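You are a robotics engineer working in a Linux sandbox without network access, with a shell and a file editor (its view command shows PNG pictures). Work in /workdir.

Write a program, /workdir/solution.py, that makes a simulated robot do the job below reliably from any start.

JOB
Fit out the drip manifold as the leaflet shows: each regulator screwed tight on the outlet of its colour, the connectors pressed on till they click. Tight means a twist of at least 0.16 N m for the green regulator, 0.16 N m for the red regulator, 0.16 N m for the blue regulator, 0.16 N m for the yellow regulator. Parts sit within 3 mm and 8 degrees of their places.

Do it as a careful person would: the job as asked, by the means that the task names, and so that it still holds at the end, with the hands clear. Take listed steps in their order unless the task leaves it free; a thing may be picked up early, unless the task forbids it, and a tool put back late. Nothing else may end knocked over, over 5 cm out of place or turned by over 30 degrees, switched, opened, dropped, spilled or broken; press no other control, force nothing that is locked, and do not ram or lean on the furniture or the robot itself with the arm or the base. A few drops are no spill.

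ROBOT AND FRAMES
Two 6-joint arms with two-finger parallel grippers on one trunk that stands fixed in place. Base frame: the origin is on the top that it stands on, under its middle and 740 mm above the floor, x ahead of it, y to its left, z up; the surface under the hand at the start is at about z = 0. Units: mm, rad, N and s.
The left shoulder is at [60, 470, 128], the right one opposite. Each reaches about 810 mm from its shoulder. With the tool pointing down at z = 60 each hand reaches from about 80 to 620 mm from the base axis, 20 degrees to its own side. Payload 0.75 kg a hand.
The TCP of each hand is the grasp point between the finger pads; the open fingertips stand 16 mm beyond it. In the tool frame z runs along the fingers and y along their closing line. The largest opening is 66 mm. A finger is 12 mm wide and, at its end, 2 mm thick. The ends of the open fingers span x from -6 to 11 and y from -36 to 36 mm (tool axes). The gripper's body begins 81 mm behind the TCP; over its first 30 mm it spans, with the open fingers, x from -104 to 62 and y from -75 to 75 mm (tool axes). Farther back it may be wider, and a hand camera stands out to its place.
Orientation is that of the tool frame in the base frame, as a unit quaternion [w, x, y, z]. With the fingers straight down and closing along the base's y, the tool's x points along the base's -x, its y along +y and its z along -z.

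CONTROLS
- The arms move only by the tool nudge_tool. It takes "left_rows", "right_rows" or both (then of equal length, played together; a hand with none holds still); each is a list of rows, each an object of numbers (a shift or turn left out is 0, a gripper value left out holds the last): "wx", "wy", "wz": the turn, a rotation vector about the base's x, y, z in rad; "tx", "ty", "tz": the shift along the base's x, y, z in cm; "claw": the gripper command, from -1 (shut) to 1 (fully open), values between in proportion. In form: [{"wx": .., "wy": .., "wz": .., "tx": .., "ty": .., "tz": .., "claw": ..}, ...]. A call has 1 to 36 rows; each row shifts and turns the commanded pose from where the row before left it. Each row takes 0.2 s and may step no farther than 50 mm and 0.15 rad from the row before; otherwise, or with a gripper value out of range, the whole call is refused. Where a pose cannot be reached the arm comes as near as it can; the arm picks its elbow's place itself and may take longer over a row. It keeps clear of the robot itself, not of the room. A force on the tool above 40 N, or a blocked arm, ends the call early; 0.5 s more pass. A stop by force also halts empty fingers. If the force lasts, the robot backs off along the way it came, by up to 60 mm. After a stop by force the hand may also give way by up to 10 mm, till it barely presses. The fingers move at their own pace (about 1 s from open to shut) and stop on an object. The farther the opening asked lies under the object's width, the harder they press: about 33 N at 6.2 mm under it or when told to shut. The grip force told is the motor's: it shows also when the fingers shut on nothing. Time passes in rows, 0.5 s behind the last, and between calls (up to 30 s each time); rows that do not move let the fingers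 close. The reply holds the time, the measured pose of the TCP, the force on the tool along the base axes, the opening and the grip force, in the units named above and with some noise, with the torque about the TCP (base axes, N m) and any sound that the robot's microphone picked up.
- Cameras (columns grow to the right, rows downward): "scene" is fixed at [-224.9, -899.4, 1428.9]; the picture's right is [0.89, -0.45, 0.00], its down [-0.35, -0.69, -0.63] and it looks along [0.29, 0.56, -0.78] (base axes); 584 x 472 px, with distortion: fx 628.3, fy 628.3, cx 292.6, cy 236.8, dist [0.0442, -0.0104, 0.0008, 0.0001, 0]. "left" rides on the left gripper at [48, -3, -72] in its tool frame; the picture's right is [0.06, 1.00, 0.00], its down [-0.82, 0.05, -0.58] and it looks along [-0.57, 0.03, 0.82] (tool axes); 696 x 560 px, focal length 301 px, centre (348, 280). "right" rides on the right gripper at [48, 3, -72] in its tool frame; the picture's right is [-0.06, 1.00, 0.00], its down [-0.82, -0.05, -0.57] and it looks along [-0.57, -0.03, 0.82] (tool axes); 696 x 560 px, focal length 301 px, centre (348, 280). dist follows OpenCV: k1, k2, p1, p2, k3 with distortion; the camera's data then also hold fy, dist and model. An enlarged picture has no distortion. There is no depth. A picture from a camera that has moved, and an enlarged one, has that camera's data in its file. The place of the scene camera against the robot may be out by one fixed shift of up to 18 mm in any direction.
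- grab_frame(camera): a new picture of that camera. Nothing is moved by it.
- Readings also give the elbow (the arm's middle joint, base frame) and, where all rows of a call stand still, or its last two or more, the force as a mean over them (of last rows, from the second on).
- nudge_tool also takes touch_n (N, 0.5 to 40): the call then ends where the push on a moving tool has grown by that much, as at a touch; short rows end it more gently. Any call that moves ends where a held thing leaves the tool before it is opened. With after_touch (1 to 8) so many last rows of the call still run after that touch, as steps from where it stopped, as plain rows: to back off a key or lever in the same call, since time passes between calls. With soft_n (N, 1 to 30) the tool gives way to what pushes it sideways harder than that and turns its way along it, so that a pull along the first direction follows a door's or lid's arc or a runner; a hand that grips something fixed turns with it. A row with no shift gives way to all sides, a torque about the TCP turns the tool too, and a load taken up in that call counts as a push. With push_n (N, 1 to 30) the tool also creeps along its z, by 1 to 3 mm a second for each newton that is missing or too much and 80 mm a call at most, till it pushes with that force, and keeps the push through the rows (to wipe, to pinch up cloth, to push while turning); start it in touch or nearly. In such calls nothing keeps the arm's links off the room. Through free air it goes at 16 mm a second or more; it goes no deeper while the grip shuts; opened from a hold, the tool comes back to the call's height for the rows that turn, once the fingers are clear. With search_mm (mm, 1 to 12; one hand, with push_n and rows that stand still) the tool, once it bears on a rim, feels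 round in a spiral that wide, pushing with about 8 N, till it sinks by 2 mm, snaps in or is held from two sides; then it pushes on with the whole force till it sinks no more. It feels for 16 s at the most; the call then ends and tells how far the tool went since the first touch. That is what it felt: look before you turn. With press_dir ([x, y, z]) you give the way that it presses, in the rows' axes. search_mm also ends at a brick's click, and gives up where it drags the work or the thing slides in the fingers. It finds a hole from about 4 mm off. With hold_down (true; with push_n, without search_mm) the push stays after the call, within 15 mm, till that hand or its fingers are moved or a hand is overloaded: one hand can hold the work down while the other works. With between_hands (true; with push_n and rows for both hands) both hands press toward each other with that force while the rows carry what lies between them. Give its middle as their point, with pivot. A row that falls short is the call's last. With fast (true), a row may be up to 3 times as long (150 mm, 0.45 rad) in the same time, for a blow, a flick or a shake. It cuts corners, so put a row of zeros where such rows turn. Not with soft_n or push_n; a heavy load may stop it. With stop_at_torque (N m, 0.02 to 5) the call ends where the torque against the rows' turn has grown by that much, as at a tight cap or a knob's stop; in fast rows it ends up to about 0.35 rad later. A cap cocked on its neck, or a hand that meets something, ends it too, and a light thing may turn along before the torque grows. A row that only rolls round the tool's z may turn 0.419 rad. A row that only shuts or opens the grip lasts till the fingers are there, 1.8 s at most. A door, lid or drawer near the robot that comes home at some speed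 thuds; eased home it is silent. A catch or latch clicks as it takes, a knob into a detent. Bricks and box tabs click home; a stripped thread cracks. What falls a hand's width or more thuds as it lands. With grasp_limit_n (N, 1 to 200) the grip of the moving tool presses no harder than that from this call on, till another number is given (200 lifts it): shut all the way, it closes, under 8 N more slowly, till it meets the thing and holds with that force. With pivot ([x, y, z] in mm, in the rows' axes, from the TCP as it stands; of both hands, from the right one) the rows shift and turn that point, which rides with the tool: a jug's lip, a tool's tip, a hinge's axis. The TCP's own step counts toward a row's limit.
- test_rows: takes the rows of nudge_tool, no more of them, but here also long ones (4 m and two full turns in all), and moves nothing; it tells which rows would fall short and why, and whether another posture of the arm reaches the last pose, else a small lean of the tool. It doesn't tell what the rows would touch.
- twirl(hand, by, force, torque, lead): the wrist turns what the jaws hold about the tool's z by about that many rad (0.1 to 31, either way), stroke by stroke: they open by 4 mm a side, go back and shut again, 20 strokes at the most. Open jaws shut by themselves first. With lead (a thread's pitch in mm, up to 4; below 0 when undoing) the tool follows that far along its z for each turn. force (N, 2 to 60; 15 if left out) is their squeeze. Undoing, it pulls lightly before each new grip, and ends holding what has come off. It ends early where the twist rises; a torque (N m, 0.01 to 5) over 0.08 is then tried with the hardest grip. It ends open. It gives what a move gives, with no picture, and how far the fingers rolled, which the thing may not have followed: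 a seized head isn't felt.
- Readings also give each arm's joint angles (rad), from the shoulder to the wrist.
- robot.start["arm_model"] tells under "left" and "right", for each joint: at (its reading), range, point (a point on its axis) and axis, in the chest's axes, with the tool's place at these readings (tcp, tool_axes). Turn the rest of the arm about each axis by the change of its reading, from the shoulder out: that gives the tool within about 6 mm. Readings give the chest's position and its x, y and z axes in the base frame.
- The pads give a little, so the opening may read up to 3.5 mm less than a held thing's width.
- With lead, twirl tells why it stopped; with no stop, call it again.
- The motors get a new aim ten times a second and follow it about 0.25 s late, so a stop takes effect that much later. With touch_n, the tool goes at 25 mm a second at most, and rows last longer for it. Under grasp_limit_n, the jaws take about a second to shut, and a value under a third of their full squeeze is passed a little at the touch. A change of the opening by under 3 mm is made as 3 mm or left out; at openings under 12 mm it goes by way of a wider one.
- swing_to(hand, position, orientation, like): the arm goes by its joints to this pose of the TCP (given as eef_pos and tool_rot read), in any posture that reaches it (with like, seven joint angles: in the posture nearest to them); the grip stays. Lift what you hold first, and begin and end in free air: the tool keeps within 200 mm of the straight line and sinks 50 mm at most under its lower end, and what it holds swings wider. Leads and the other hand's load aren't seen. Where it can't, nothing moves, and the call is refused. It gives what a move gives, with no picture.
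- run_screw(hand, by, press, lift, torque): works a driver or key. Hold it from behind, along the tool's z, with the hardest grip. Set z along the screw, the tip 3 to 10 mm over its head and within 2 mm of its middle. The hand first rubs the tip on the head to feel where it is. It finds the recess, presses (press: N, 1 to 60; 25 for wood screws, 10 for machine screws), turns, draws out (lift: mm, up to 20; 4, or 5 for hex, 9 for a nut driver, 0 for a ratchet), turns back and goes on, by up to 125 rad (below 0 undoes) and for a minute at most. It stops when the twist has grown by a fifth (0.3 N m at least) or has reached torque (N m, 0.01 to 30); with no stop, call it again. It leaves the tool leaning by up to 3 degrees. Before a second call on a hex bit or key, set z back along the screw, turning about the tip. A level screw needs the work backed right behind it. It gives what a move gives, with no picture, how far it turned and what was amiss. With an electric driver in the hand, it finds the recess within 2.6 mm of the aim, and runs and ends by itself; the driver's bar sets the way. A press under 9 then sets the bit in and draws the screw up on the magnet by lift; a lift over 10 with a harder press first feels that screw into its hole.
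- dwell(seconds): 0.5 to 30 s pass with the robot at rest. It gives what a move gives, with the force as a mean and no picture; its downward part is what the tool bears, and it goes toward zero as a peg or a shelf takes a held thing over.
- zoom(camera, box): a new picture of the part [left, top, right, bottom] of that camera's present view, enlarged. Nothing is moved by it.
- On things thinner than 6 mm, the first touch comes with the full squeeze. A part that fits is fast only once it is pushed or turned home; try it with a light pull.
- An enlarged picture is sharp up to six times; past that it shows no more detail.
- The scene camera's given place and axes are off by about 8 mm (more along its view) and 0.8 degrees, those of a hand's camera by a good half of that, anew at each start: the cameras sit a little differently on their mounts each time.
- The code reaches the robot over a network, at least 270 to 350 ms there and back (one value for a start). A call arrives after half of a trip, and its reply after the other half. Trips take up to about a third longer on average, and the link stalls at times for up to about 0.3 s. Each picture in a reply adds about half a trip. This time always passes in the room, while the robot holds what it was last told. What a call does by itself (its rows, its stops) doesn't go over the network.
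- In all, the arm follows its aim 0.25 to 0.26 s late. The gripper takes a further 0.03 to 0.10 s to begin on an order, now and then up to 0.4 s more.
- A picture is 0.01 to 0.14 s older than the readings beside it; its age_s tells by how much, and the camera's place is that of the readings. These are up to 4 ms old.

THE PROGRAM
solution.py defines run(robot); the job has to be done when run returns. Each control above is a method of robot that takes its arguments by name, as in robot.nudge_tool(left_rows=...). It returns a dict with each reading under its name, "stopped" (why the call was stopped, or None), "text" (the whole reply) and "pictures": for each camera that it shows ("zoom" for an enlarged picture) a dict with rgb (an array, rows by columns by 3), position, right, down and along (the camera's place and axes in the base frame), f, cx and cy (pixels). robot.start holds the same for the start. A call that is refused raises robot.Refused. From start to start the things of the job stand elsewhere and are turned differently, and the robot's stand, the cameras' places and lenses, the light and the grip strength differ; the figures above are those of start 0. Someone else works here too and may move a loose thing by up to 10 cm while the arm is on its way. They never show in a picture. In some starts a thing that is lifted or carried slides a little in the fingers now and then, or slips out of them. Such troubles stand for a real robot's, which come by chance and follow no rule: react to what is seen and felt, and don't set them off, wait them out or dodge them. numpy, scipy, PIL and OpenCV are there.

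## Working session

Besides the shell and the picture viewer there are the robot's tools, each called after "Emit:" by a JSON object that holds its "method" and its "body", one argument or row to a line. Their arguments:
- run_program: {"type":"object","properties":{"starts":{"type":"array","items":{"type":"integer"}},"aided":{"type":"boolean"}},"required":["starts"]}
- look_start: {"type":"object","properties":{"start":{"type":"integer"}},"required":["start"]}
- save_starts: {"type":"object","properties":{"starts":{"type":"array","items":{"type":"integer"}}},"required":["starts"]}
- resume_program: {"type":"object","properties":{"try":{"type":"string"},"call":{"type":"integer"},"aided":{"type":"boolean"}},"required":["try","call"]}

Start 0 reads:
t: 0.0
left_eef_pos: [327.1, 132.4, 279.6]
left_tool_rot: [-0.004, 0.003, 1.0, 0.006]
left_contact_force: [-0.7, -0.3, -0.2]
left_ft_torque: [0.0, 0.0, -0.03]
left_finger_gap: 65.9
left_finger_force: 0.1
left_joint angles: [0.902, 0.298, 0.0, 0.995, 0.0, 1.864, 0.895]
left_elbow: [150.0, 356.1, 397.0]
right_eef_pos: [332.3, -117.5, 239.1]
right_tool_rot: [-0.006, -0.003, 1.0, -0.008]
right_contact_force: [-0.3, -0.8, -0.1]
right_ft_torque: [0.0, -0.05, -0.02]
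right_finger_gap: 65.9
right_finger_force: 0.1
right_joint angles: [0.913, 0.328, 0.0, 1.089, 0.002, 1.744, 0.908]
right_elbow: [154.0, -349.0, 393.2]
chest position: [0.1, -0.0, 127.9]
chest axes: [[1.0, 0.0, 0.0], [0.0, 1.0, 0.0], [0.0, 0.0, 1.0]]
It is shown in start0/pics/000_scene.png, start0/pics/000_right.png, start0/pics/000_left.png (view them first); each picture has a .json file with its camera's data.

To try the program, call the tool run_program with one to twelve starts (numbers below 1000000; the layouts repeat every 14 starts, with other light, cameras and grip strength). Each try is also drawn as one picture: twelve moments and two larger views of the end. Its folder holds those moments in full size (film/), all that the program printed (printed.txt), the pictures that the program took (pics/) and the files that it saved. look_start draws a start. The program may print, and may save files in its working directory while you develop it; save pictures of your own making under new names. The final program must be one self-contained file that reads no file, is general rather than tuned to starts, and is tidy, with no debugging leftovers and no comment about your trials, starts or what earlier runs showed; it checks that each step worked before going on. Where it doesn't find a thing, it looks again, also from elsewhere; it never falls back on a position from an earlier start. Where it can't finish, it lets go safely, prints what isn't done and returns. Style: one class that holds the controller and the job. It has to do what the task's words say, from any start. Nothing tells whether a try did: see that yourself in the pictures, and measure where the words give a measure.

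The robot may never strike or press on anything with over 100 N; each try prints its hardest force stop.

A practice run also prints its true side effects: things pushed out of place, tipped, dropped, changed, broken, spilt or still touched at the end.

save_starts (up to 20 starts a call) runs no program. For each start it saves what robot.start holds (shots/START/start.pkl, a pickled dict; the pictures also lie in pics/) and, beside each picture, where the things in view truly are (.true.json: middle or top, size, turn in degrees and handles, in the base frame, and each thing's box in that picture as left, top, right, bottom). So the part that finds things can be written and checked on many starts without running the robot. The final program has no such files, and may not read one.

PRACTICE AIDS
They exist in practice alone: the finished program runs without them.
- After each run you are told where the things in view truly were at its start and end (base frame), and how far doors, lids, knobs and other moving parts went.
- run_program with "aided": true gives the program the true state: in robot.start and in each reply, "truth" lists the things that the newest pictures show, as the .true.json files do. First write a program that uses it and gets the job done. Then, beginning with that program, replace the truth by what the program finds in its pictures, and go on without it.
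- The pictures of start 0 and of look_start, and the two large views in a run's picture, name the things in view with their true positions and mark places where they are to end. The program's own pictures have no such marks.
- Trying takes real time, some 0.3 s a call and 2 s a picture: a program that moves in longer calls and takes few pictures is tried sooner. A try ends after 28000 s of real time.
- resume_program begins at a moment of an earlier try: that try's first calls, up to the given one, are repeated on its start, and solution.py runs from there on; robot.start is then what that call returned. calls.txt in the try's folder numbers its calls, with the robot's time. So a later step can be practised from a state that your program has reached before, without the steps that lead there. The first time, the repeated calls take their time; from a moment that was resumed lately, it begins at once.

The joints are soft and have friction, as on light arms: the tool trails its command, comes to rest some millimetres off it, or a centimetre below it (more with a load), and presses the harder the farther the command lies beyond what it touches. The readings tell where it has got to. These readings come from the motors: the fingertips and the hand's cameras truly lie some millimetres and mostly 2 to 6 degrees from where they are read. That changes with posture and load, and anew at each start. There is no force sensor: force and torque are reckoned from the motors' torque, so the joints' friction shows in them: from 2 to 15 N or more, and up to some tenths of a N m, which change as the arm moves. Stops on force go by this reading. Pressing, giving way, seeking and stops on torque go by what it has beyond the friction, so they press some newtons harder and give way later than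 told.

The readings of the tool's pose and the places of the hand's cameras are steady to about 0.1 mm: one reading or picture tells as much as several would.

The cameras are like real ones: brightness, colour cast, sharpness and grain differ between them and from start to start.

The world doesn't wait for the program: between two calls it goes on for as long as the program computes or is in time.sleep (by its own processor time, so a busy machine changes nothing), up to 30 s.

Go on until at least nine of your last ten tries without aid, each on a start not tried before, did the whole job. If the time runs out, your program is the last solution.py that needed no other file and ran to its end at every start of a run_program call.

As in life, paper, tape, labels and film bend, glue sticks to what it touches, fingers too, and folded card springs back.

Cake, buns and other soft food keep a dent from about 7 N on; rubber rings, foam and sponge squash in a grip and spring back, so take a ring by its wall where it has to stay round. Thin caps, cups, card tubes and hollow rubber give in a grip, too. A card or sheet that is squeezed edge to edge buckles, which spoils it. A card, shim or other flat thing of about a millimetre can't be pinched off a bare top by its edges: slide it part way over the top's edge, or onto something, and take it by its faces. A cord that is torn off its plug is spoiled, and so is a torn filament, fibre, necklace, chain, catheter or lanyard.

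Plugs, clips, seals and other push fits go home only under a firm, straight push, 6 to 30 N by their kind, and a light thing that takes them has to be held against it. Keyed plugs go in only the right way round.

```bash
cd /workdir; ls -laR . | head -50; cat start0/pics/*.json; nproc; python3 -c "import cv2, numpy, scipy; print(cv2.__version__, numpy.__version__, scipy.__version__)"; pip list 2>/dev/null
```

```text
.:
total 16
drwxr-xr-x  4 agent agent 4096 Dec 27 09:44 .
drwxr-xr-x 22 root  root  4096 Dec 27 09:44 ..
drwxr-xr-x  2 agent agent 4096 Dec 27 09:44 pics
drwxr-xr-x  3 agent agent 4096 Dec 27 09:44 start0

./pics:
total 8
drwxr-xr-x 2 agent agent 4096 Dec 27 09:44 .
drwxr-xr-x 4 agent agent 4096 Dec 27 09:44 ..

./start0:
total 12
drwxr-xr-x 3 agent agent 4096 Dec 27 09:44 .
drwxr-xr-x 4 agent agent 4096 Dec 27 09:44 ..
drwxr-xr-x 2 agent agent 4096 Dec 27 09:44 pics

./start0/pics:
total 1552
drwxr-xr-x 2 agent agent   4096 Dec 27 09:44 .
drwxr-xr-x 3 agent agent   4096 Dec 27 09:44 ..
-rw-r--r-- 1 agent agent    195 Jan  1  1970 000_left.json
-rw-r--r-- 1 agent agent 567222 Jan  1  1970 000_left.png
-rw-r--r-- 1 agent agent    196 Jan  1  1970 000_right.json
-rw-r--r-- 1 agent agent 478179 Jan  1  1970 000_right.png
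-rw-r--r-- 1 agent agent    275 Jan  1  1970 000_scene.json
-rw-r--r-- 1 agent agent 518477 Jan  1  1970 000_scene.png
{"position": [279.6, 128.1, 352.5], "right": [-0.0535, 0.9984, 0.0145], "down": [0.8222, 0.0358, 0.5682], "along": [0.5667, 0.0422, -0.8228], "f": 300.8, "cx": 348.0, "cy": 280.0, "age_s": 0.022}{"position": [286.3, -113.2, 310.6], "right": [0.0551, 0.9984, -0.0149], "down": [0.8243, -0.037, 0.565], "along": [0.5635, -0.0433, -0.8251], "f": 300.8, "cx": 348.0, "cy": 280.0, "age_s": 0.047}{"position": [-224.9, -899.4, 1428.9], "right": [0.8907, -0.4547, 0.0], "down": [-0.353, -0.6915, -0.6303], "along": [0.2866, 0.5614, -0.7764], "f": 628.3, "cx": 292.6, "cy": 236.8, "fy": 628.3, "dist": [0.0442, -0.0104, 0.0008, 0.0001, 0], "model": "radial", "age_s": 0.025}2
4.12.0 2.3.5 1.16.1
```

View /workdir/start0/pics/000_scene.png

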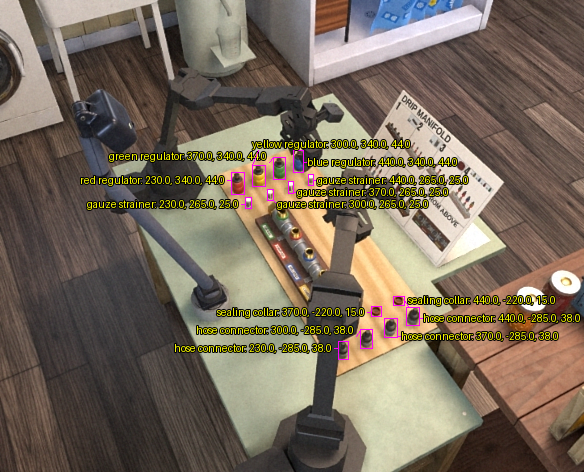

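View /workdir/start0/pics/000_right.png

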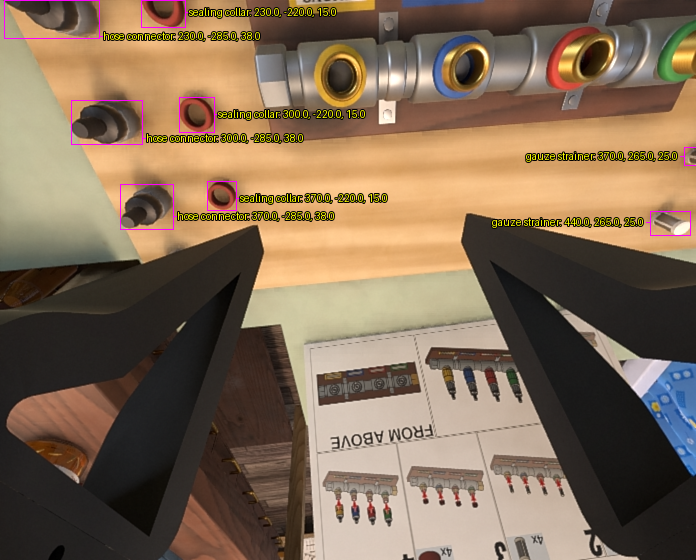

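View /workdir/start0/pics/000_left.png

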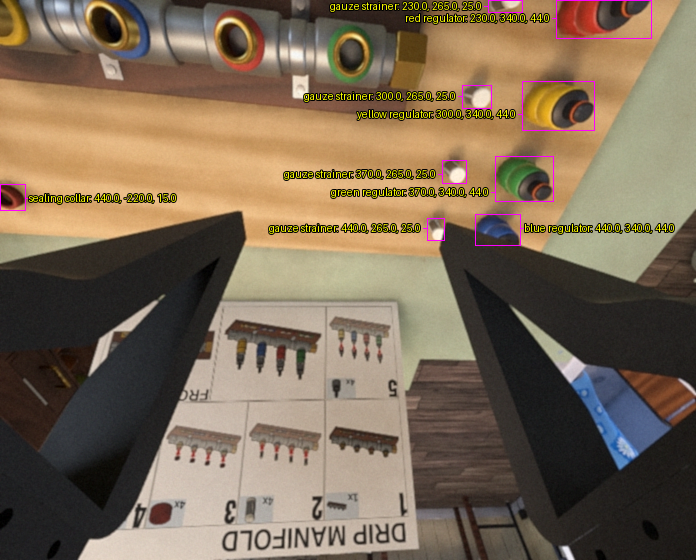

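Emit:
{"method": "save_starts", "body": {
  "starts": [0,1,2,3,4,5,6,7,8,9,10,11,12,13]
}}

```text
shots/0: start.pkl, pics/000_scene.true.json, pics/000_right.true.json, pics/000_left.true.json
shots/1: start.pkl, pics/000_scene.true.json, pics/000_right.true.json, pics/000_left.true.json
shots/2: start.pkl, pics/000_scene.true.json, pics/000_right.true.json, pics/000_left.true.json
shots/3: start.pkl, pics/000_scene.true.json, pics/000_right.true.json, pics/000_left.true.json
shots/4: start.pkl, pics/000_scene.true.json, pics/000_right.true.json, pics/000_left.true.json
shots/5: start.pkl, pics/000_scene.true.json, pics/000_right.true.json, pics/000_left.true.json
shots/6: start.pkl, pics/000_scene.true.json, pics/000_right.true.json, pics/000_left.true.json
shots/7: start.pkl, pics/000_scene.true.json, pics/000_right.true.json, pics/000_left.true.json
shots/8: start.pkl, pics/000_scene.true.json, pics/000_right.true.json, pics/000_left.true.json
shots/9: start.pkl, pics/000_scene.true.json, pics/000_right.true.json, pics/000_left.true.json
shots/10: start.pkl, pics/000_scene.true.json, pics/000_right.true.json, pics/000_left.true.json
shots/11: start.pkl, pics/000_scene.true.json, pics/000_right.true.json, pics/000_left.true.json
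shots/12: start.pkl, pics/000_scene.true.json, pics/000_right.true.json, pics/000_left.true.json
shots/13: start.pkl, pics/000_scene.true.json, pics/000_right.true.json, pics/000_left.true.json
```

```bash
cd /workdir; cat > solution.py <<'E'
def run(robot):
    s = robot.start
    print({k: v for k, v in s.items() if k != 'pictures'})
    r = robot.zoom(camera='scene', box=[360, 80, 520, 280])
    print(r['text'])
    r = robot.zoom(camera='left', box=[80, 290, 430, 560])
    r = robot.zoom(camera='left', box=[230, 390, 410, 530])
    r = robot.zoom(camera='left', box=[130, 390, 310, 530])
    r = robot.zoom(camera='left', box=[220, 290, 410, 410])
    r = robot.zoom(camera='right', box=[300, 330, 540, 560])
    r = robot.zoom(camera='left', box=[420, 50, 620, 250])
    r = robot.zoom(camera='right', box=[60, 60, 260, 250])
    r = robot.zoom(camera='right', box=[280, 0, 520, 160])
    print(r['text'])
    print([x for x in dir(robot)])
E
```

```text
(no output)
```

Emit:
{"method": "run_program", "body": {
  "starts": [0],
  "aided": true
}}

```text
start 0: the program ran to its end; ended at 5 s after 9 calls; force stops 0; side effects: none; picture: runs/002_start0/film.png
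truly, at the start (base frame, mm): gauze strainer middle [230.0, 265.0, 25.0], turned -90.0 degrees; sealing collar middle [230.0, -220.0, 15.0], turned -90.0 degrees; gauze strainer middle [300.0, 265.0, 25.0], turned -90.0 degrees; sealing collar middle [300.0, -220.0, 15.0], turned -90.0 degrees; gauze strainer middle [370.0, 265.0, 25.0], turned -90.0 degrees; sealing collar middle [370.0, -220.0, 15.0], turned -90.0 degrees; gauze strainer middle [440.0, 265.0, 25.0], turned -90.0 degrees; sealing collar middle [440.0, -220.0, 15.0], turned -90.0 degrees; green regulator middle [370.0, 340.0, 44.0], turned -90.0 degrees; red regulator middle [230.0, 340.0, 44.0], turned -90.0 degrees; blue regulator middle [440.0, 340.0, 44.0], turned -90.0 degrees; yellow regulator middle [300.0, 340.0, 44.0], turned -90.0 degrees; hose connector middle [230.0, -285.0, 38.0], turned -90.0 degrees; hose connector middle [300.0, -285.0, 38.0], turned -90.0 degrees; hose connector middle [370.0, -285.0, 38.0], turned -90.0 degrees; hose connector middle [440.0, -285.0, 38.0], turned -90.0 degrees
truly, at the end (base frame, mm): gauze strainer middle [230.0, 265.0, 25.0], turned -90.0 degrees; sealing collar middle [230.0, -220.0, 15.0], turned -90.0 degrees; gauze strainer middle [300.0, 265.0, 25.0], turned -90.0 degrees; sealing collar middle [300.0, -220.0, 15.0], turned -90.0 degrees; gauze strainer middle [370.0, 265.0, 25.0], turned -90.0 degrees; sealing collar middle [370.0, -220.0, 15.0], turned -90.0 degrees; gauze strainer middle [440.0, 265.0, 25.0], turned -90.0 degrees; sealing collar middle [440.0, -220.0, 15.0], turned -90.0 degrees; green regulator middle [370.0, 340.0, 44.0], turned -90.0 degrees; red regulator middle [230.0, 340.0, 44.0], turned -90.0 degrees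; blue regulator middle [440.0, 340.0, 44.0], turned -90.0 degrees; yellow regulator middle [300.0, 340.0, 44.0], turned -90.0 degrees; hose connector middle [230.0, -285.0, 38.0], turned -90.0 degrees; hose connector middle [300.0, -285.0, 38.0], turned -90.0 degrees; hose connector middle [370.0, -285.0, 38.0], turned -90.0 degrees; hose connector middle [440.0, -285.0, 38.0], turned -90.0 degrees
]}, {'name': 'hose connector', 'centre': [300.0, -285.0, 38.0], 'size': [30.0, 30.0, 57.0], 'yaw': -90.0, 'tilt': 0, 'foot_top_z': [9.0, 66.0]}, {'name': 'hose connector', 'centre': [370.0, -285.0, 38.0], 'size': [30.0, 30.0, 57.0], 'yaw': -90.0, 'tilt': 0, 'foot_top_z': [9.0, 66.0]}, {'name': 'hose connector', 'centre': [440.0, -285.0, 38.0], 'size': [30.0, 30.0, 57.0], 'yaw': -90.0, 'tilt': 0, 'foot_top_z': [9.0, 66.0]}], 'arm_model': {'left': {'at': [0.90164, 0.29845, 0.0, 0.99466, -0.00052, 1.86401, 0.89518], 'range': [[-3.05433, 3.05433], [-1.81514, 1.22173], [0.0, 0.0], [0.03491, 3.10669], [-3.05433, 3.05433], [-1.8326, 2.19911], [-3.05433, 3.05433]], 'point': [[60.0, 470.0, -48.0], [60.0, 470.0, 0.0], [60.0, 470.0, 0.0], [150.0, 356.2, 269.3], [269.4, 205.3, 324.1], [329.0, 129.9, 351.5], [328.1, 131.2, 246.7]], 'axis': [[0.0, 0.0, -1.0], [0.7843, 0.6203, 0.0], [0.0, 0.0, 0.0], [0.7843, 0.6203, 0.0], [-0.5966, 0.7543, -0.274], [0.7842, 0.6205, 0.0005], [0.0093, -0.0125, 0.9999]], 'slides': [False, False, False, False, False, False, False], 'tcp': [327.2, 132.4, 151.7], 'tool_axes': [[-0.9999, 0.0054, 0.0085], [0.0055, 0.9999, 0.0125], [-0.0085, 0.0125, -0.9999]]}, 'right': {'at': [0.91298, 0.32777, 0.0, 1.08978, 0.00105, 1.74411, 0.90687], 'range': [[-3.05433, 3.05433], [-1.81514, 1.22173], [0.0, 0.0], [0.03491, 3.10669], [-3.05433, 3.05433], [-1.8326, 2.19911], [-3.05433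, 3.05433]], 'point': [[60.0, -470.0, -48.0], [60.0, -470.0, 0.0], [60.0, -470.0, 0.0], [153.5, -349.0, 264.9], [274.4, -192.6, 295.4], [334.8, -114.4, 310.7], [333.4, -116.0, 206.0]], 'axis': [[0.0, 0.0, 1.0], [-0.7913, 0.6115, 0.0], [0.0, 0.0, 0.0], [-0.7913, 0.6115, 0.0], [0.6043, 0.782, 0.1527], [-0.7914, 0.6113, 0.001], [-0.013, -0.0153, -0.9998]], 'slides': [False, False, False, False, False, False, False], 'tcp': [332.3, -117.4, 111.0], 'tool_axes': [[-0.9999, -0.0054, 0.0123], [-0.0055, 0.9999, -0.0153], [-0.0123, -0.0153, -0.9998]]}}}
2.38 times; it has an f, cx and cy of its own
2.90 times; it has an f, cx and cy of its own
['Refused', '__class__', '__delattr__', '__dict__', '__dir__', '__doc__', '__eq__', '__firstlineno__', '__format__', '__ge__', '__getattr__', '__getattribute__', '__getstate__', '__gt__', '__hash__', '__init__', '__init_subclass__', '__le__', '__lt__', '__module__', '__ne__', '__new__', '__reduce__', '__reduce_ex__', '__repr__', '__setattr__', '__sizeof__', '__static_attributes__', '__str__', '__subclasshook__', '__weakref__', '_answer', '_n', 'start']
```

```bash
cd /workdir; ls -R runs/002_start0; head -c 5000 runs/002_start0/printed.txt; echo; cat shots/0/pics/000_scene.true.json; cat runs/002_start0/calls.txt
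```

```text
runs/002_start0:
calls.txt
film
film.png
pics
printed.txt
solution.py

runs/002_start0/film:
00_0s.png
01_0s.png
02_0s.png
03_0s.png
04_0s.png
05_0s.png
06_5s.png
07_5s.png
08_5s.png
09_5s.png
10_5s.png
11_5s.png

runs/002_start0/pics:
000_left.json
000_left.png
000_right.json
000_right.png
000_scene.json
000_scene.png
001_zoom.json
001_zoom.png
002_zoom.json
002_zoom.png
003_zoom.json
003_zoom.png
004_zoom.json
004_zoom.png
005_zoom.json
005_zoom.png
006_zoom.json
006_zoom.png
007_zoom.json
007_zoom.png
008_zoom.json
008_zoom.png
009_zoom.json
009_zoom.png
{'stopped': None, 'text': 't: 0.0\nleft_eef_pos: [327.1, 132.4, 279.6]\nleft_tool_rot: [-0.004, 0.003, 1.0, 0.006]\nleft_contact_force: [-0.7, -0.3, -0.2]\nleft_ft_torque: [0.0, 0.0, -0.03]\nleft_finger_gap: 65.9\nleft_finger_force: 0.1\nleft_joint angles: [0.902, 0.298, 0.0, 0.995, 0.0, 1.864, 0.895]\nleft_elbow: [150.0, 356.1, 397.0]\nright_eef_pos: [332.3, -117.5, 239.1]\nright_tool_rot: [-0.006, -0.003, 1.0, -0.008]\nright_contact_force: [-0.3, -0.8, -0.1]\nright_ft_torque: [0.0, -0.05, -0.02]\nright_finger_gap: 65.9\nright_finger_force: 0.1\nright_joint angles: [0.913, 0.328, 0.0, 1.089, 0.002, 1.744, 0.908]\nright_elbow: [154.0, -349.0, 393.2]\nchest position: [0.1, -0.0, 127.9]\nchest axes: [[1.0, 0.0, 0.0], [0.0, 1.0, 0.0], [0.0, 0.0, 1.0]]', 't': 0.0, 'left_eef_pos': [327.1, 132.4, 279.6], 'left_tool_rot': [-0.004, 0.003, 1.0, 0.006], 'left_contact_force': [-0.7, -0.3, -0.2], 'left_ft_torque': [0.0, 0.0, -0.03], 'left_finger_gap': 65.9, 'left_finger_force': 0.1, 'left_joint angles': [0.902, 0.298, 0.0, 0.995, 0.0, 1.864, 0.895], 'left_elbow': [150.0, 356.1, 397.0], 'right_eef_pos': [332.3, -117.5, 239.1], 'right_tool_rot': [-0.006, -0.003, 1.0, -0.008], 'right_contact_force': [-0.3, -0.8, -0.1],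 'right_ft_torque': [0.0, -0.05, -0.02], 'right_finger_gap': 65.9, 'right_finger_force': 0.1, 'right_joint angles': [0.913, 0.328, 0.0, 1.089, 0.002, 1.744, 0.908], 'right_elbow': [154.0, -349.0, 393.2], 'chest position': [0.1, -0.0, 127.9], 'chest axes': [[1.0, 0.0, 0.0], [0.0, 1.0, 0.0], [0.0, 0.0, 1.0]], 'truth': [{'name': 'gauze strainer', 'centre': [230.0, 265.0, 25.0], 'size': [16.0, 16.0, 32.0], 'yaw': -90.0, 'tilt': 0, 'foot_top_z': [9.0, 41.0]}, {'name': 'sealing collar', 'centre': [230.0, -220.0, 15.0], 'size': [25.0, 25.0, 12.0], 'yaw': -90.0, 'tilt': 0, 'foot_top_z': [9.0, 21.0]}, {'name': 'gauze strainer', 'centre': [300.0, 265.0, 25.0], 'size': [16.0, 16.0, 32.0], 'yaw': -90.0, 'tilt': 0, 'foot_top_z': [9.0, 41.0]}, {'name': 'sealing collar', 'centre': [300.0, -220.0, 15.0], 'size': [25.0, 25.0, 12.0], 'yaw': -90.0, 'tilt': 0, 'foot_top_z': [9.0, 21.0]}, {'name': 'gauze strainer', 'centre': [370.0, 265.0, 25.0], 'size': [16.0, 16.0, 32.0], 'yaw': -90.0, 'tilt': 0, 'foot_top_z': [9.0, 41.0]}, {'name': 'sealing collar', 'centre': [370.0, -220.0, 15.0], 'size': [25.0, 25.0, 12.0], 'yaw': -90.0, 'tilt': 0, 'foot_top_z': [9.0, 21.0]}, {'name': 'gauze strainer', 'centre': [440.0, 265.0, 25.0], 'size': [16.0, 16.0, 32.0], 'yaw': -90.0, 'tilt': 0, 'foot_top_z': [9.0, 41.0]}, {'name': 'sealing collar', 'centre': [440.0, -220.0, 15.0], 'size': [25.0, 25.0, 12.0], 'yaw': -90.0, 'tilt': 0, 'foot_top_z': [9.0, 21.0]}, {'name': 'green regulator', 'centre': [370.0, 340.0, 44.0], 'size': [37.0, 37.0, 69.0], 'yaw': -90.0, 'tilt': 0, 'foot_top_z': [9.0, 78.0]}, {'name': 'red regulator', 'centre': [230.0, 340.0, 44.0], 'size': [37.0, 37.0, 69.0], 'yaw': -90.0, 'tilt': 0, 'foot_top_z': [9.0, 78.0]}, {'name': 'blue regulator', 'centre': [440.0, 340.0, 44.0], 'size': [37.0, 37.0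, 69.0], 'yaw': -90.0, 'tilt': 0, 'foot_top_z': [9.0, 78.0]}, {'name': 'yellow regulator', 'centre': [300.0, 340.0, 44.0], 'size': [37.0, 37.0, 69.0], 'yaw': -90.0, 'tilt': 0, 'foot_top_z': [9.0, 78.0]}, {'name': 'hose connector', 'centre': [230.0, -285.0, 38.0], 'size': [30.0, 30.0, 57.0], 'yaw': -90.0, 'tilt': 0, 'foot_top_z': [9.0, 66.0]}, {'name': 'hose connector', 'centre': [300.0, -285.0, 38.0], 'size': [30.0, 30.0, 57.0], 'yaw': -90.0, 'tilt': 0, 'foot_top_z': [9.0, 66.0]}, {'name': 'hose connector', 'centre': [370.0, -285.0, 38.0], 'size': [30.0, 30.0, 57.0], 'yaw': -90.0, 'tilt': 0, 'foot_top_z': [9.0, 66.0]}, {'name': 'hose connector', 'centre': [440.0, -285.0, 38.0], 'size': [30.0, 30.0, 57.0], 'yaw': -90.0, 'tilt': 0, 'foot_top_z': [9.0, 66.0]}], 'arm_model': {'left': {'at': [0.90164, 0.29845, 0.0, 0.99466, -0.00052, 1.86401, 0.89518], 'range': [[-3.05433, 3.05433], [-1.81514, 1.22173], [0.0, 0.0], [0.03491, 3.10669], [-3.05433, 3.05433], [-1.8326, 2.19911], [-3.05433, 3.05433]], 'point': [[60.0, 470.0, -48.0], [60.0, 470.0, 0.0], [60.0, 470.0, 0.0], [150.0, 356.2, 269.3], [269.4, 205.3, 324.1], [329.0, 129.9, 351.5], [328.1, 131.2, 246.7]], 'axis': [[0.0, 0.0, -1.0], [0.7843, 0.6203, 0.0], [0.0, 0.0, 0.0], [0.7843, 0.6203, 0.0], [-0.5966, 0.7543, -0.274], [0.7842, 0.6205, 0.0005], [0.0093, -0.0125, 0.9999]], 'slides': [False, False, False, False, False, False, False], 'tcp': [327.2, 132.4, 151.7], 'tool_axes': [[-0.9999, 0.0054, 0.0085], [0.0055, 0.9999, 0.0125], [-0.0085, 0.0125, -0.9999]]}, 'right': {'at': [0.91298, 0.32777, 0.0, 1.08978, 0.00105, 1.74411, 0.90687], 'range': [[-3.05433, 3.05433], [-1.81514, 1.22173], [0.0, 0.0], [0.03491, 3.10669], [-3.05433, 3.05433], [-1.8326, 2.19911], [-3.05433, 3.05433]], 'point': [[60.0, -470.0, -48.0], [60.0, -470.0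, 0.0], [60.0, -470.0, 0.0], [153.5, -349.0, 264.9], [274.4, -192.6, 295.4], [334.8, -114.4, 310.7], [333.4, -116.0, 206.0]], 'axis': [[0.0, 0.0, 1.0], [-0.7913, 0.6115, 0.0],
{"time_s": 0.0, "things": [{"name": "gauze strainer", "centre": [230.0, 265.0, 25.0], "size": [16.0, 16.0, 32.0], "yaw": -90.0, "tilt": 0, "foot_top_z": [9.0, 41.0], "box": [245, 197, 251, 208]}, {"name": "sealing collar", "centre": [230.0, -220.0, 15.0], "size": [25.0, 25.0, 12.0], "yaw": -90.0, "tilt": 0, "foot_top_z": [9.0, 21.0]}, {"name": "gauze strainer", "centre": [300.0, 265.0, 25.0], "size": [16.0, 16.0, 32.0], "yaw": -90.0, "tilt": 0, "foot_top_z": [9.0, 41.0], "box": [267, 189, 273, 200]}, {"name": "sealing collar", "centre": [300.0, -220.0, 15.0], "size": [25.0, 25.0, 12.0], "yaw": -90.0, "tilt": 0, "foot_top_z": [9.0, 21.0]}, {"name": "gauze strainer", "centre": [370.0, 265.0, 25.0], "size": [16.0, 16.0, 32.0], "yaw": -90.0, "tilt": 0, "foot_top_z": [9.0, 41.0], "box": [288, 181, 293, 193]}, {"name": "sealing collar", "centre": [370.0, -220.0, 15.0], "size": [25.0, 25.0, 12.0], "yaw": -90.0, "tilt": 0, "foot_top_z": [9.0, 21.0], "box": [371, 306, 381, 316]}, {"name": "gauze strainer", "centre": [440.0, 265.0, 25.0], "size": [16.0, 16.0, 32.0], "yaw": -90.0, "tilt": 0, "foot_top_z": [9.0, 41.0], "box": [308, 174, 313, 185]}, {"name": "sealing collar", "centre": [440.0, -220.0, 15.0], "size": [25.0, 25.0, 12.0], "yaw": -90.0, "tilt": 0, "foot_top_z": [9.0, 21.0], "box": [393, 296, 404, 305]}, {"name": "green regulator", "centre": [370.0, 340.0, 44.0], "size": [37.0, 37.0, 69.0], "yaw": -90.0, "tilt": 0, "foot_top_z": [9.0, 78.0], "box": [273, 157, 285, 179]}, {"name": "red regulator", "centre": [230.0, 340.0, 44.0], "size": [37.0, 37.0, 69.0], "yaw": -90.0, "tilt": 0, "foot_top_z": [9.0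, 78.0], "box": [231, 172, 244, 194]}, {"name": "blue regulator", "centre": [440.0, 340.0, 44.0], "size": [37.0, 37.0, 69.0], "yaw": -90.0, "tilt": 0, "foot_top_z": [9.0, 78.0], "box": [293, 150, 303, 172]}, {"name": "yellow regulator", "centre": [300.0, 340.0, 44.0], "size": [37.0, 37.0, 69.0], "yaw": -90.0, "tilt": 0, "foot_top_z": [9.0, 78.0], "box": [252, 165, 265, 186]}, {"name": "hose connector", "centre": [230.0, -285.0, 38.0], "size": [30.0, 30.0, 57.0], "yaw": -90.0, "tilt": 0, "foot_top_z": [9.0, 66.0], "box": [338, 341, 348, 359]}, {"name": "hose connector", "centre": [300.0, -285.0, 38.0], "size": [30.0, 30.0, 57.0], "yaw": -90.0, "tilt": 0, "foot_top_z": [9.0, 66.0], "box": [360, 329, 372, 348]}, {"name": "hose connector", "centre": [370.0, -285.0, 38.0], "size": [30.0, 30.0, 57.0], "yaw": -90.0, "tilt": 0, "foot_top_z": [9.0, 66.0], "box": [384, 318, 397, 337]}, {"name": "hose connector", "centre": [440.0, -285.0, 38.0], "size": [30.0, 30.0, 57.0], "yaw": -90.0, "tilt": 0, "foot_top_z": [9.0, 66.0], "box": [406, 307, 419, 325]}]}1 0.3 s zoom
2 0.8 s zoom
3 1.4 s zoom
4 1.9 s zoom
5 2.5 s zoom
6 3.0 s zoom
7 3.5 s zoom
8 4.0 s zoom
9 4.5 s zoom
```

View /workdir/runs/002_start0/pics/001_zoom.png

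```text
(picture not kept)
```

```bash
cd /workdir; python3 -c "
from PIL import Image
d='runs/002_start0/pics/'
ims=[Image.open(d+'00%d_zoom.png'%i).rotate(180) for i in (2,3,4,5)]
print([i.size for i in ims])
W=Image.new('RGB',(1400,1120))
for k,i in enumerate(ims): W.paste(i,((k%2)*700,(k//2)*560))
W.save('pics/a.png')
ims=[Image.open(d+'00%d_zoom.png'%i).rotate(180) for i in (6,7,8,9)]
W=Image.new('RGB',(1400,1400))
for k,i in enumerate(ims): W.paste(i,((k%2)*700,(k//2)*700))
W.save('pics/b.png')
"
```

```text
[(696, 560), (696, 560), (696, 560), (696, 560)]
```

View /workdir/pics/a.png

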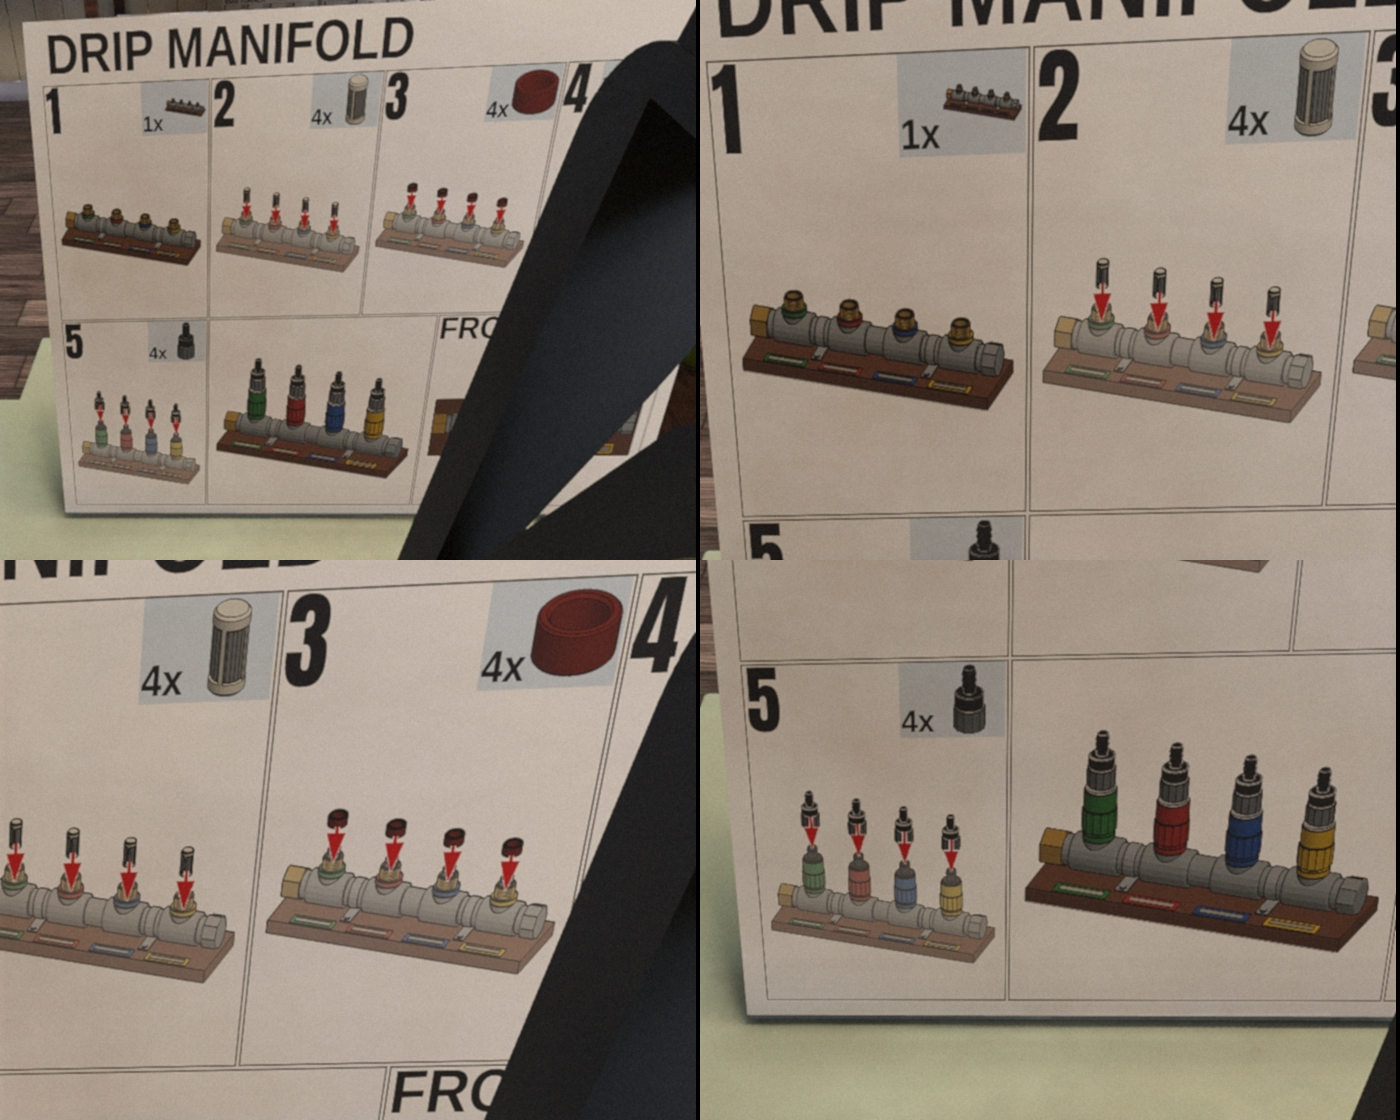

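View /workdir/pics/b.png

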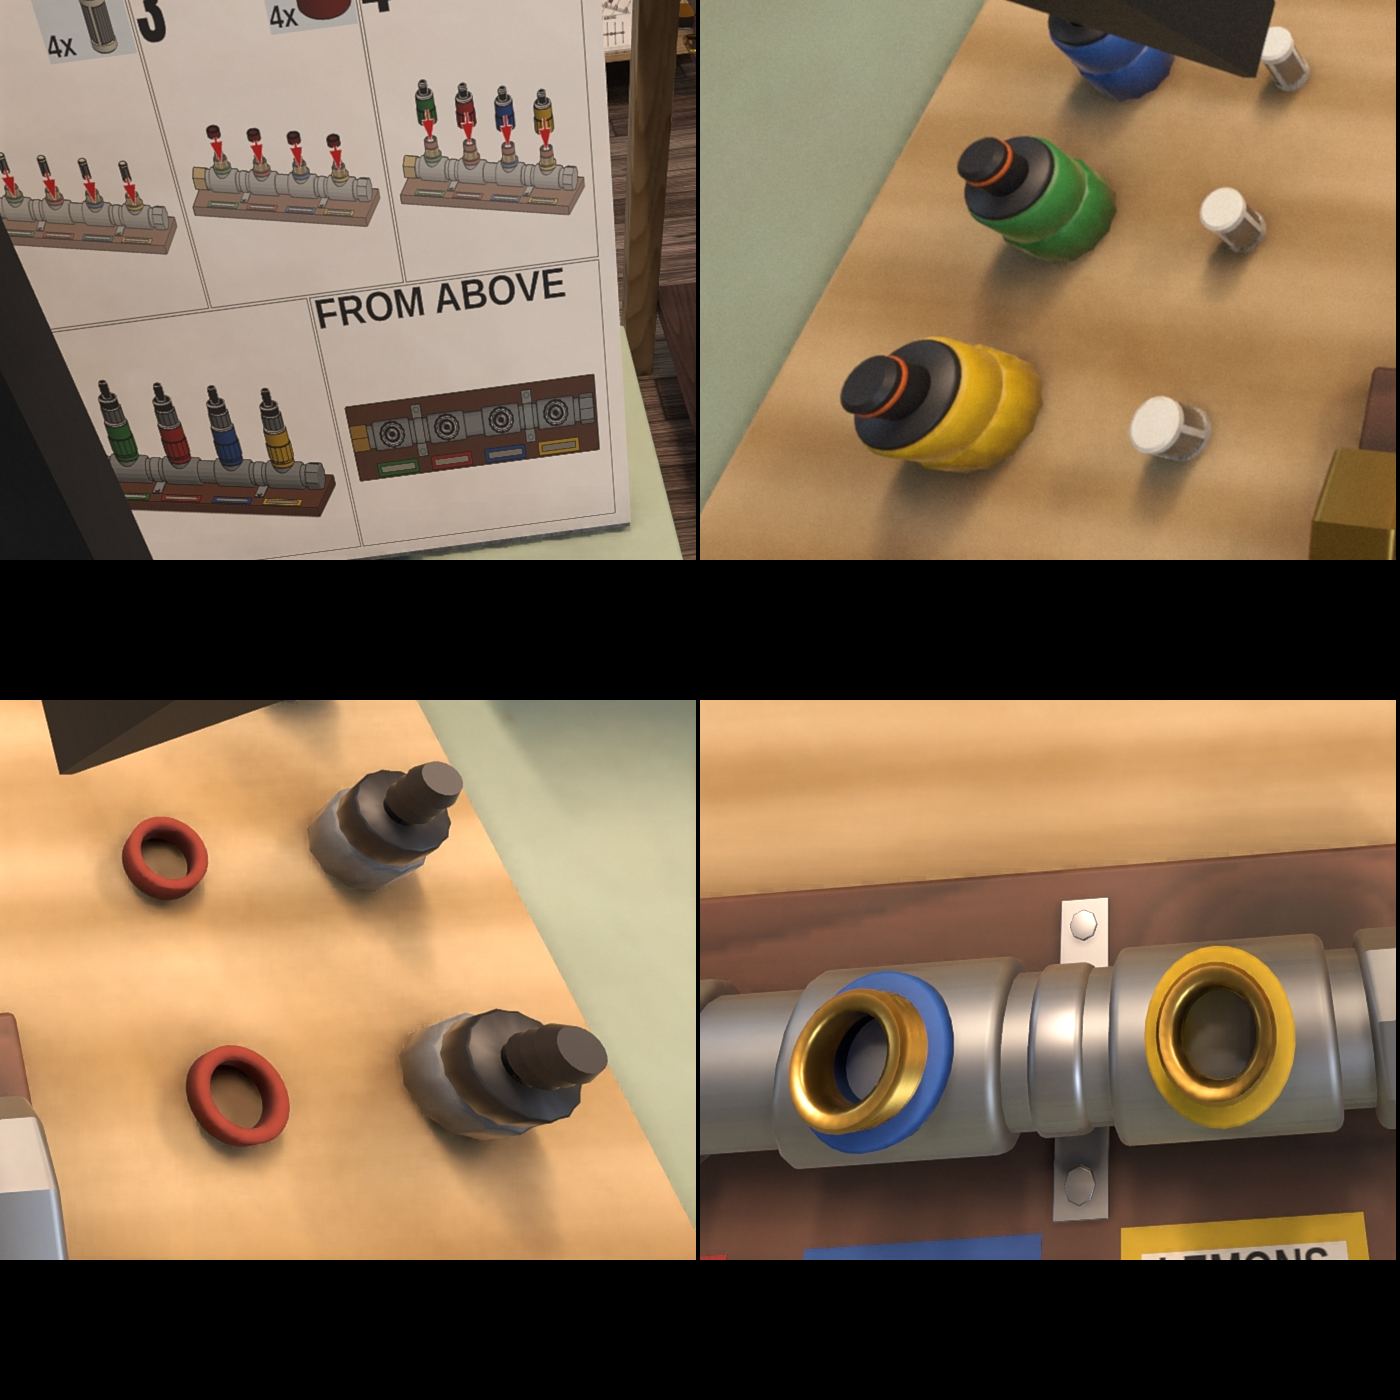

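```bash
cd /workdir; python3 -c "
from PIL import Image
import json
for name,rng in (('a',range(0,8)),('b',range(8,14))):
    W=Image.new('RGB',(4*500,2*400))
    for k,s in enumerate(rng):
        W.paste(Image.open(f'shots/{s}/pics/000_scene.png').resize((500,400)),((k%4)*500,(k//4)*400))
    W.save(f'pics/{name}.png')
for s in range(14):
    t=json.load(open(f'shots/{s}/pics/000_scene.true.json'))['things']
    print(s, json.load(open(f'shots/{s}/pics/000_scene.json'))['position'])
    for n in ('gauze','sealing','regulator','hose'):
        print('   ',[(x['name'][:3],*[round(v) for v in x['centre']]) for x in t if n in x['name']], [(x['size'],x['foot_top_z']) for x in t if n in x['name']][:1])
    print('   ',set(x['name'] for x in t if not any(n in x['name'] for n in ('gauze','sealing','regulator','hose'))))
"
```

```text
0 [-224.9, -899.4, 1428.9]
    [('gau', 230, 265, 25), ('gau', 300, 265, 25), ('gau', 370, 265, 25), ('gau', 440, 265, 25)] [([16.0, 16.0, 32.0], [9.0, 41.0])]
    [('sea', 230, -220, 15), ('sea', 300, -220, 15), ('sea', 370, -220, 15), ('sea', 440, -220, 15)] [([25.0, 25.0, 12.0], [9.0, 21.0])]
    [('gre', 370, 340, 44), ('red', 230, 340, 44), ('blu', 440, 340, 44), ('yel', 300, 340, 44)] [([37.0, 37.0, 69.0], [9.0, 78.0])]
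    [('hos', 230, -285, 38), ('hos', 300, -285, 38), ('hos', 370, -285, 38), ('hos', 440, -285, 38)] [([30.0, 30.0, 57.0], [9.0, 66.0])]
    set()
1 [-140.5, 840.4, 1005.1]
    [('gau', 230, 265, 25), ('gau', 300, 265, 25), ('gau', 370, 265, 25), ('gau', 440, 265, 25)] [([16.0, 16.0, 32.0], [9.0, 41.0])]
    [('sea', 230, -220, 15), ('sea', 300, -220, 15), ('sea', 370, -220, 15), ('sea', 440, -220, 15)] [([25.0, 25.0, 12.0], [9.0, 21.0])]
    [('gre', 370, 340, 44), ('red', 230, 340, 44), ('blu', 440, 340, 44), ('yel', 300, 340, 44)] [([37.0, 37.0, 69.0], [9.0, 78.0])]
    [('hos', 230, -285, 38), ('hos', 300, -285, 38), ('hos', 370, -285, 38), ('hos', 440, -285, 38)] [([30.0, 30.0, 57.0], [9.0, 66.0])]
    set()
2 [67.9, -701.9, 1159.2]
    [('gau', 230, 265, 25), ('gau', 300, 265, 25), ('gau', 370, 265, 25), ('gau', 440, 265, 25)] [([16.0, 16.0, 32.0], [9.0, 41.0])]
    [('sea', 230, -220, 15), ('sea', 300, -220, 15), ('sea', 370, -220, 15), ('sea', 440, -220, 15)] [([25.0, 25.0, 12.0], [9.0, 21.0])]
    [('gre', 370, 340, 44), ('red', 230, 340, 44), ('blu', 440, 340, 44), ('yel', 300, 340, 44)] [([37.0, 37.0, 69.0], [9.0, 78.0])]
    [('hos', 230, -285, 38), ('hos', 300, -285, 38), ('hos', 370, -285, 38), ('hos', 440, -285, 38)] [([30.0, 30.0, 57.0], [9.0, 66.0])]
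    set()
3 [141.5, 345.9, 998.7]
    [('gau', 230, 265, 25), ('gau', 300, 265, 25), ('gau', 370, 265, 25), ('gau', 440, 265, 25)] [([16.0, 16.0, 32.0], [9.0, 41.0])]
    [('sea', 230, -220, 15), ('sea', 300, -220, 15), ('sea', 370, -220, 15), ('sea', 440, -220, 15)] [([25.0, 25.0, 12.0], [9.0, 21.0])]
    [('gre', 370, 340, 44), ('red', 230, 340, 44), ('blu', 440, 340, 44), ('yel', 300, 340, 44)] [([37.0, 37.0, 69.0], [9.0, 78.0])]
    [('hos', 230, -285, 38), ('hos', 300, -285, 38), ('hos', 370, -285, 38), ('hos', 440, -285, 38)] [([30.0, 30.0, 57.0], [9.0, 66.0])]
    set()
4 [-169.1, -897.5, 922.2]
    [('gau', 230, 215, 25), ('gau', 300, 215, 25), ('gau', 370, 215, 25), ('gau', 440, 215, 25)] [([16.0, 16.0, 32.0], [9.0, 41.0])]
    [('sea', 230, -270, 15), ('sea', 300, -270, 15), ('sea', 370, -270, 15), ('sea', 440, -270, 15)] [([25.0, 25.0, 12.0], [9.0, 21.0])]
    [('gre', 370, 290, 44), ('red', 230, 290, 44), ('blu', 440, 290, 44), ('yel', 300, 290, 44)] [([37.0, 37.0, 69.0], [9.0, 78.0])]
    [('hos', 230, -335, 38), ('hos', 300, -335, 38), ('hos', 370, -335, 38), ('hos', 440, -335, 38)] [([30.0, 30.0, 57.0], [9.0, 66.0])]
    set()
5 [195.4, -698.9, 674.5]
    [('gau', 230, 265, 25), ('gau', 300, 265, 25), ('gau', 370, 265, 25), ('gau', 440, 265, 25)] [([16.0, 16.0, 32.0], [9.0, 41.0])]
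    [('sea', 230, -220, 15), ('sea', 300, -220, 15), ('sea', 370, -220, 15), ('sea', 440, -220, 15)] [([25.0, 25.0, 12.0], [9.0, 21.0])]
    [('gre', 370, 340, 44), ('red', 230, 340, 44), ('blu', 440, 340, 44), ('yel', 300, 340, 44)] [([37.0, 37.0, 69.0], [9.0, 78.0])]
    [('hos', 230, -285, 38), ('hos', 300, -285, 38), ('hos', 370, -285, 38), ('hos', 440, -285, 38)] [([30.0, 30.0, 57.0], [9.0, 66.0])]
    set()
6 [-149.2, 116.5, 1331.8]
    [('gau', 230, 265, 25), ('gau', 300, 265, 25), ('gau', 370, 265, 25), ('gau', 440, 265, 25)] [([16.0, 16.0, 32.0], [9.0, 41.0])]
    [('sea', 230, -220, 15), ('sea', 300, -220, 15), ('sea', 370, -220, 15), ('sea', 440, -220, 15)] [([25.0, 25.0, 12.0], [9.0, 21.0])]
    [('gre', 370, 340, 44), ('red', 230, 340, 44), ('blu', 440, 340, 44), ('yel', 300, 340, 44)] [([37.0, 37.0, 69.0], [9.0, 78.0])]
    [('hos', 230, -285, 38), ('hos', 300, -285, 38), ('hos', 370, -285, 38), ('hos', 440, -285, 38)] [([30.0, 30.0, 57.0], [9.0, 66.0])]
    set()
7 [-196.7, -81.3, 1327.6]
    [('gau', 230, 215, 25), ('gau', 300, 215, 25), ('gau', 370, 215, 25), ('gau', 440, 215, 25)] [([16.0, 16.0, 32.0], [9.0, 41.0])]
    [('sea', 230, -270, 15), ('sea', 300, -270, 15), ('sea', 370, -270, 15), ('sea', 440, -270, 15)] [([25.0, 25.0, 12.0], [9.0, 21.0])]
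    [('gre', 370, 290, 44), ('red', 230, 290, 44), ('yel', 300, 290, 44)] [([37.0, 37.0, 69.0], [9.0, 78.0])]
    [('hos', 230, -335, 38), ('hos', 300, -335, 38), ('hos', 370, -335, 38), ('hos', 440, -335, 38)] [([30.0, 30.0, 57.0], [9.0, 66.0])]
    {'drip manifold'}
8 [-259.1, -529.0, 658.4]
    [('gau', 230, 215, 25), ('gau', 300, 215, 25), ('gau', 370, 215, 25), ('gau', 440, 215, 25)] [([16.0, 16.0, 32.0], [9.0, 41.0])]
    [('sea', 230, -270, 15), ('sea', 300, -270, 15), ('sea', 370, -270, 15), ('sea', 440, -270, 15)] [([25.0, 25.0, 12.0], [9.0, 21.0])]
    [('gre', 370, 290, 44), ('red', 230, 290, 44), ('blu', 440, 290, 44), ('yel', 300, 290, 44)] [([37.0, 37.0, 69.0], [9.0, 78.0])]
    [('hos', 230, -335, 38), ('hos', 300, -335, 38), ('hos', 370, -335, 38), ('hos', 440, -335, 38)] [([30.0, 30.0, 57.0], [9.0, 66.0])]
    set()
9 [-61.2, -57.3, 994.2]
    [('gau', 230, 215, 25), ('gau', 300, 215, 25), ('gau', 370, 215, 25), ('gau', 440, 215, 25)] [([16.0, 16.0, 32.0], [9.0, 41.0])]
    [('sea', 230, -270, 15), ('sea', 300, -270, 15), ('sea', 370, -270, 15), ('sea', 440, -270, 15)] [([25.0, 25.0, 12.0], [9.0, 21.0])]
    [('gre', 370, 290, 44), ('red', 230, 290, 44), ('blu', 440, 290, 44), ('yel', 300, 290, 44)] [([37.0, 37.0, 69.0], [9.0, 78.0])]
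    [('hos', 230, -335, 38), ('hos', 300, -335, 38), ('hos', 370, -335, 38), ('hos', 440, -335, 38)] [([30.0, 30.0, 57.0], [9.0, 66.0])]
    set()
10 [212.1, -795.3, 625.8]
    [('gau', 230, 215, 25), ('gau', 300, 215, 25), ('gau', 440, 215, 25)] [([16.0, 16.0, 32.0], [9.0, 41.0])]
    [('sea', 230, -270, 15), ('sea', 300, -270, 15), ('sea', 370, -270, 15), ('sea', 440, -270, 15)] [([25.0, 25.0, 12.0], [9.0, 21.0])]
    [('gre', 370, 290, 44), ('red', 230, 290, 44), ('blu', 440, 290, 44), ('yel', 300, 290, 44)] [([37.0, 37.0, 69.0], [9.0, 78.0])]
    [('hos', 230, -335, 38), ('hos', 300, -335, 38), ('hos', 370, -335, 38), ('hos', 440, -335, 38)] [([30.0, 30.0, 57.0], [9.0, 66.0])]
    {'drip manifold'}
11 [-137.8, 133.4, 1339.2]
    [('gau', 230, 265, 25), ('gau', 300, 265, 25), ('gau', 370, 265, 25), ('gau', 440, 265, 25)] [([16.0, 16.0, 32.0], [9.0, 41.0])]
    [('sea', 230, -220, 15), ('sea', 300, -220, 15), ('sea', 370, -220, 15), ('sea', 440, -220, 15)] [([25.0, 25.0, 12.0], [9.0, 21.0])]
    [('gre', 370, 340, 44), ('red', 230, 340, 44), ('blu', 440, 340, 44), ('yel', 300, 340, 44)] [([37.0, 37.0, 69.0], [9.0, 78.0])]
    [('hos', 230, -285, 38), ('hos', 300, -285, 38), ('hos', 370, -285, 38), ('hos', 440, -285, 38)] [([30.0, 30.0, 57.0], [9.0, 66.0])]
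    set()
12 [-81.9, -815.2, 1045.9]
    [('gau', 230, 215, 25), ('gau', 300, 215, 25), ('gau', 370, 215, 25), ('gau', 440, 215, 25)] [([16.0, 16.0, 32.0], [9.0, 41.0])]
    [('sea', 230, -270, 15), ('sea', 300, -270, 15), ('sea', 370, -270, 15), ('sea', 440, -270, 15)] [([25.0, 25.0, 12.0], [9.0, 21.0])]
    [('gre', 370, 290, 44), ('red', 230, 290, 44), ('blu', 440, 290, 44), ('yel', 300, 290, 44)] [([37.0, 37.0, 69.0], [9.0, 78.0])]
    [('hos', 230, -335, 38), ('hos', 300, -335, 38), ('hos', 370, -335, 38), ('hos', 440, -335, 38)] [([30.0, 30.0, 57.0], [9.0, 66.0])]
    set()
13 [206.0, -327.9, 1011.2]
    [('gau', 230, 265, 25), ('gau', 300, 265, 25), ('gau', 370, 265, 25), ('gau', 440, 265, 25)] [([16.0, 16.0, 32.0], [9.0, 41.0])]
    [('sea', 230, -220, 15), ('sea', 300, -220, 15), ('sea', 370, -220, 15), ('sea', 440, -220, 15)] [([25.0, 25.0, 12.0], [9.0, 21.0])]
    [('gre', 370, 340, 44), ('red', 230, 340, 44), ('blu', 440, 340, 44), ('yel', 300, 340, 44)] [([37.0, 37.0, 69.0], [9.0, 78.0])]
    [('hos', 230, -285, 38), ('hos', 300, -285, 38), ('hos', 370, -285, 38), ('hos', 440, -285, 38)] [([30.0, 30.0, 57.0], [9.0, 66.0])]
    set()
```

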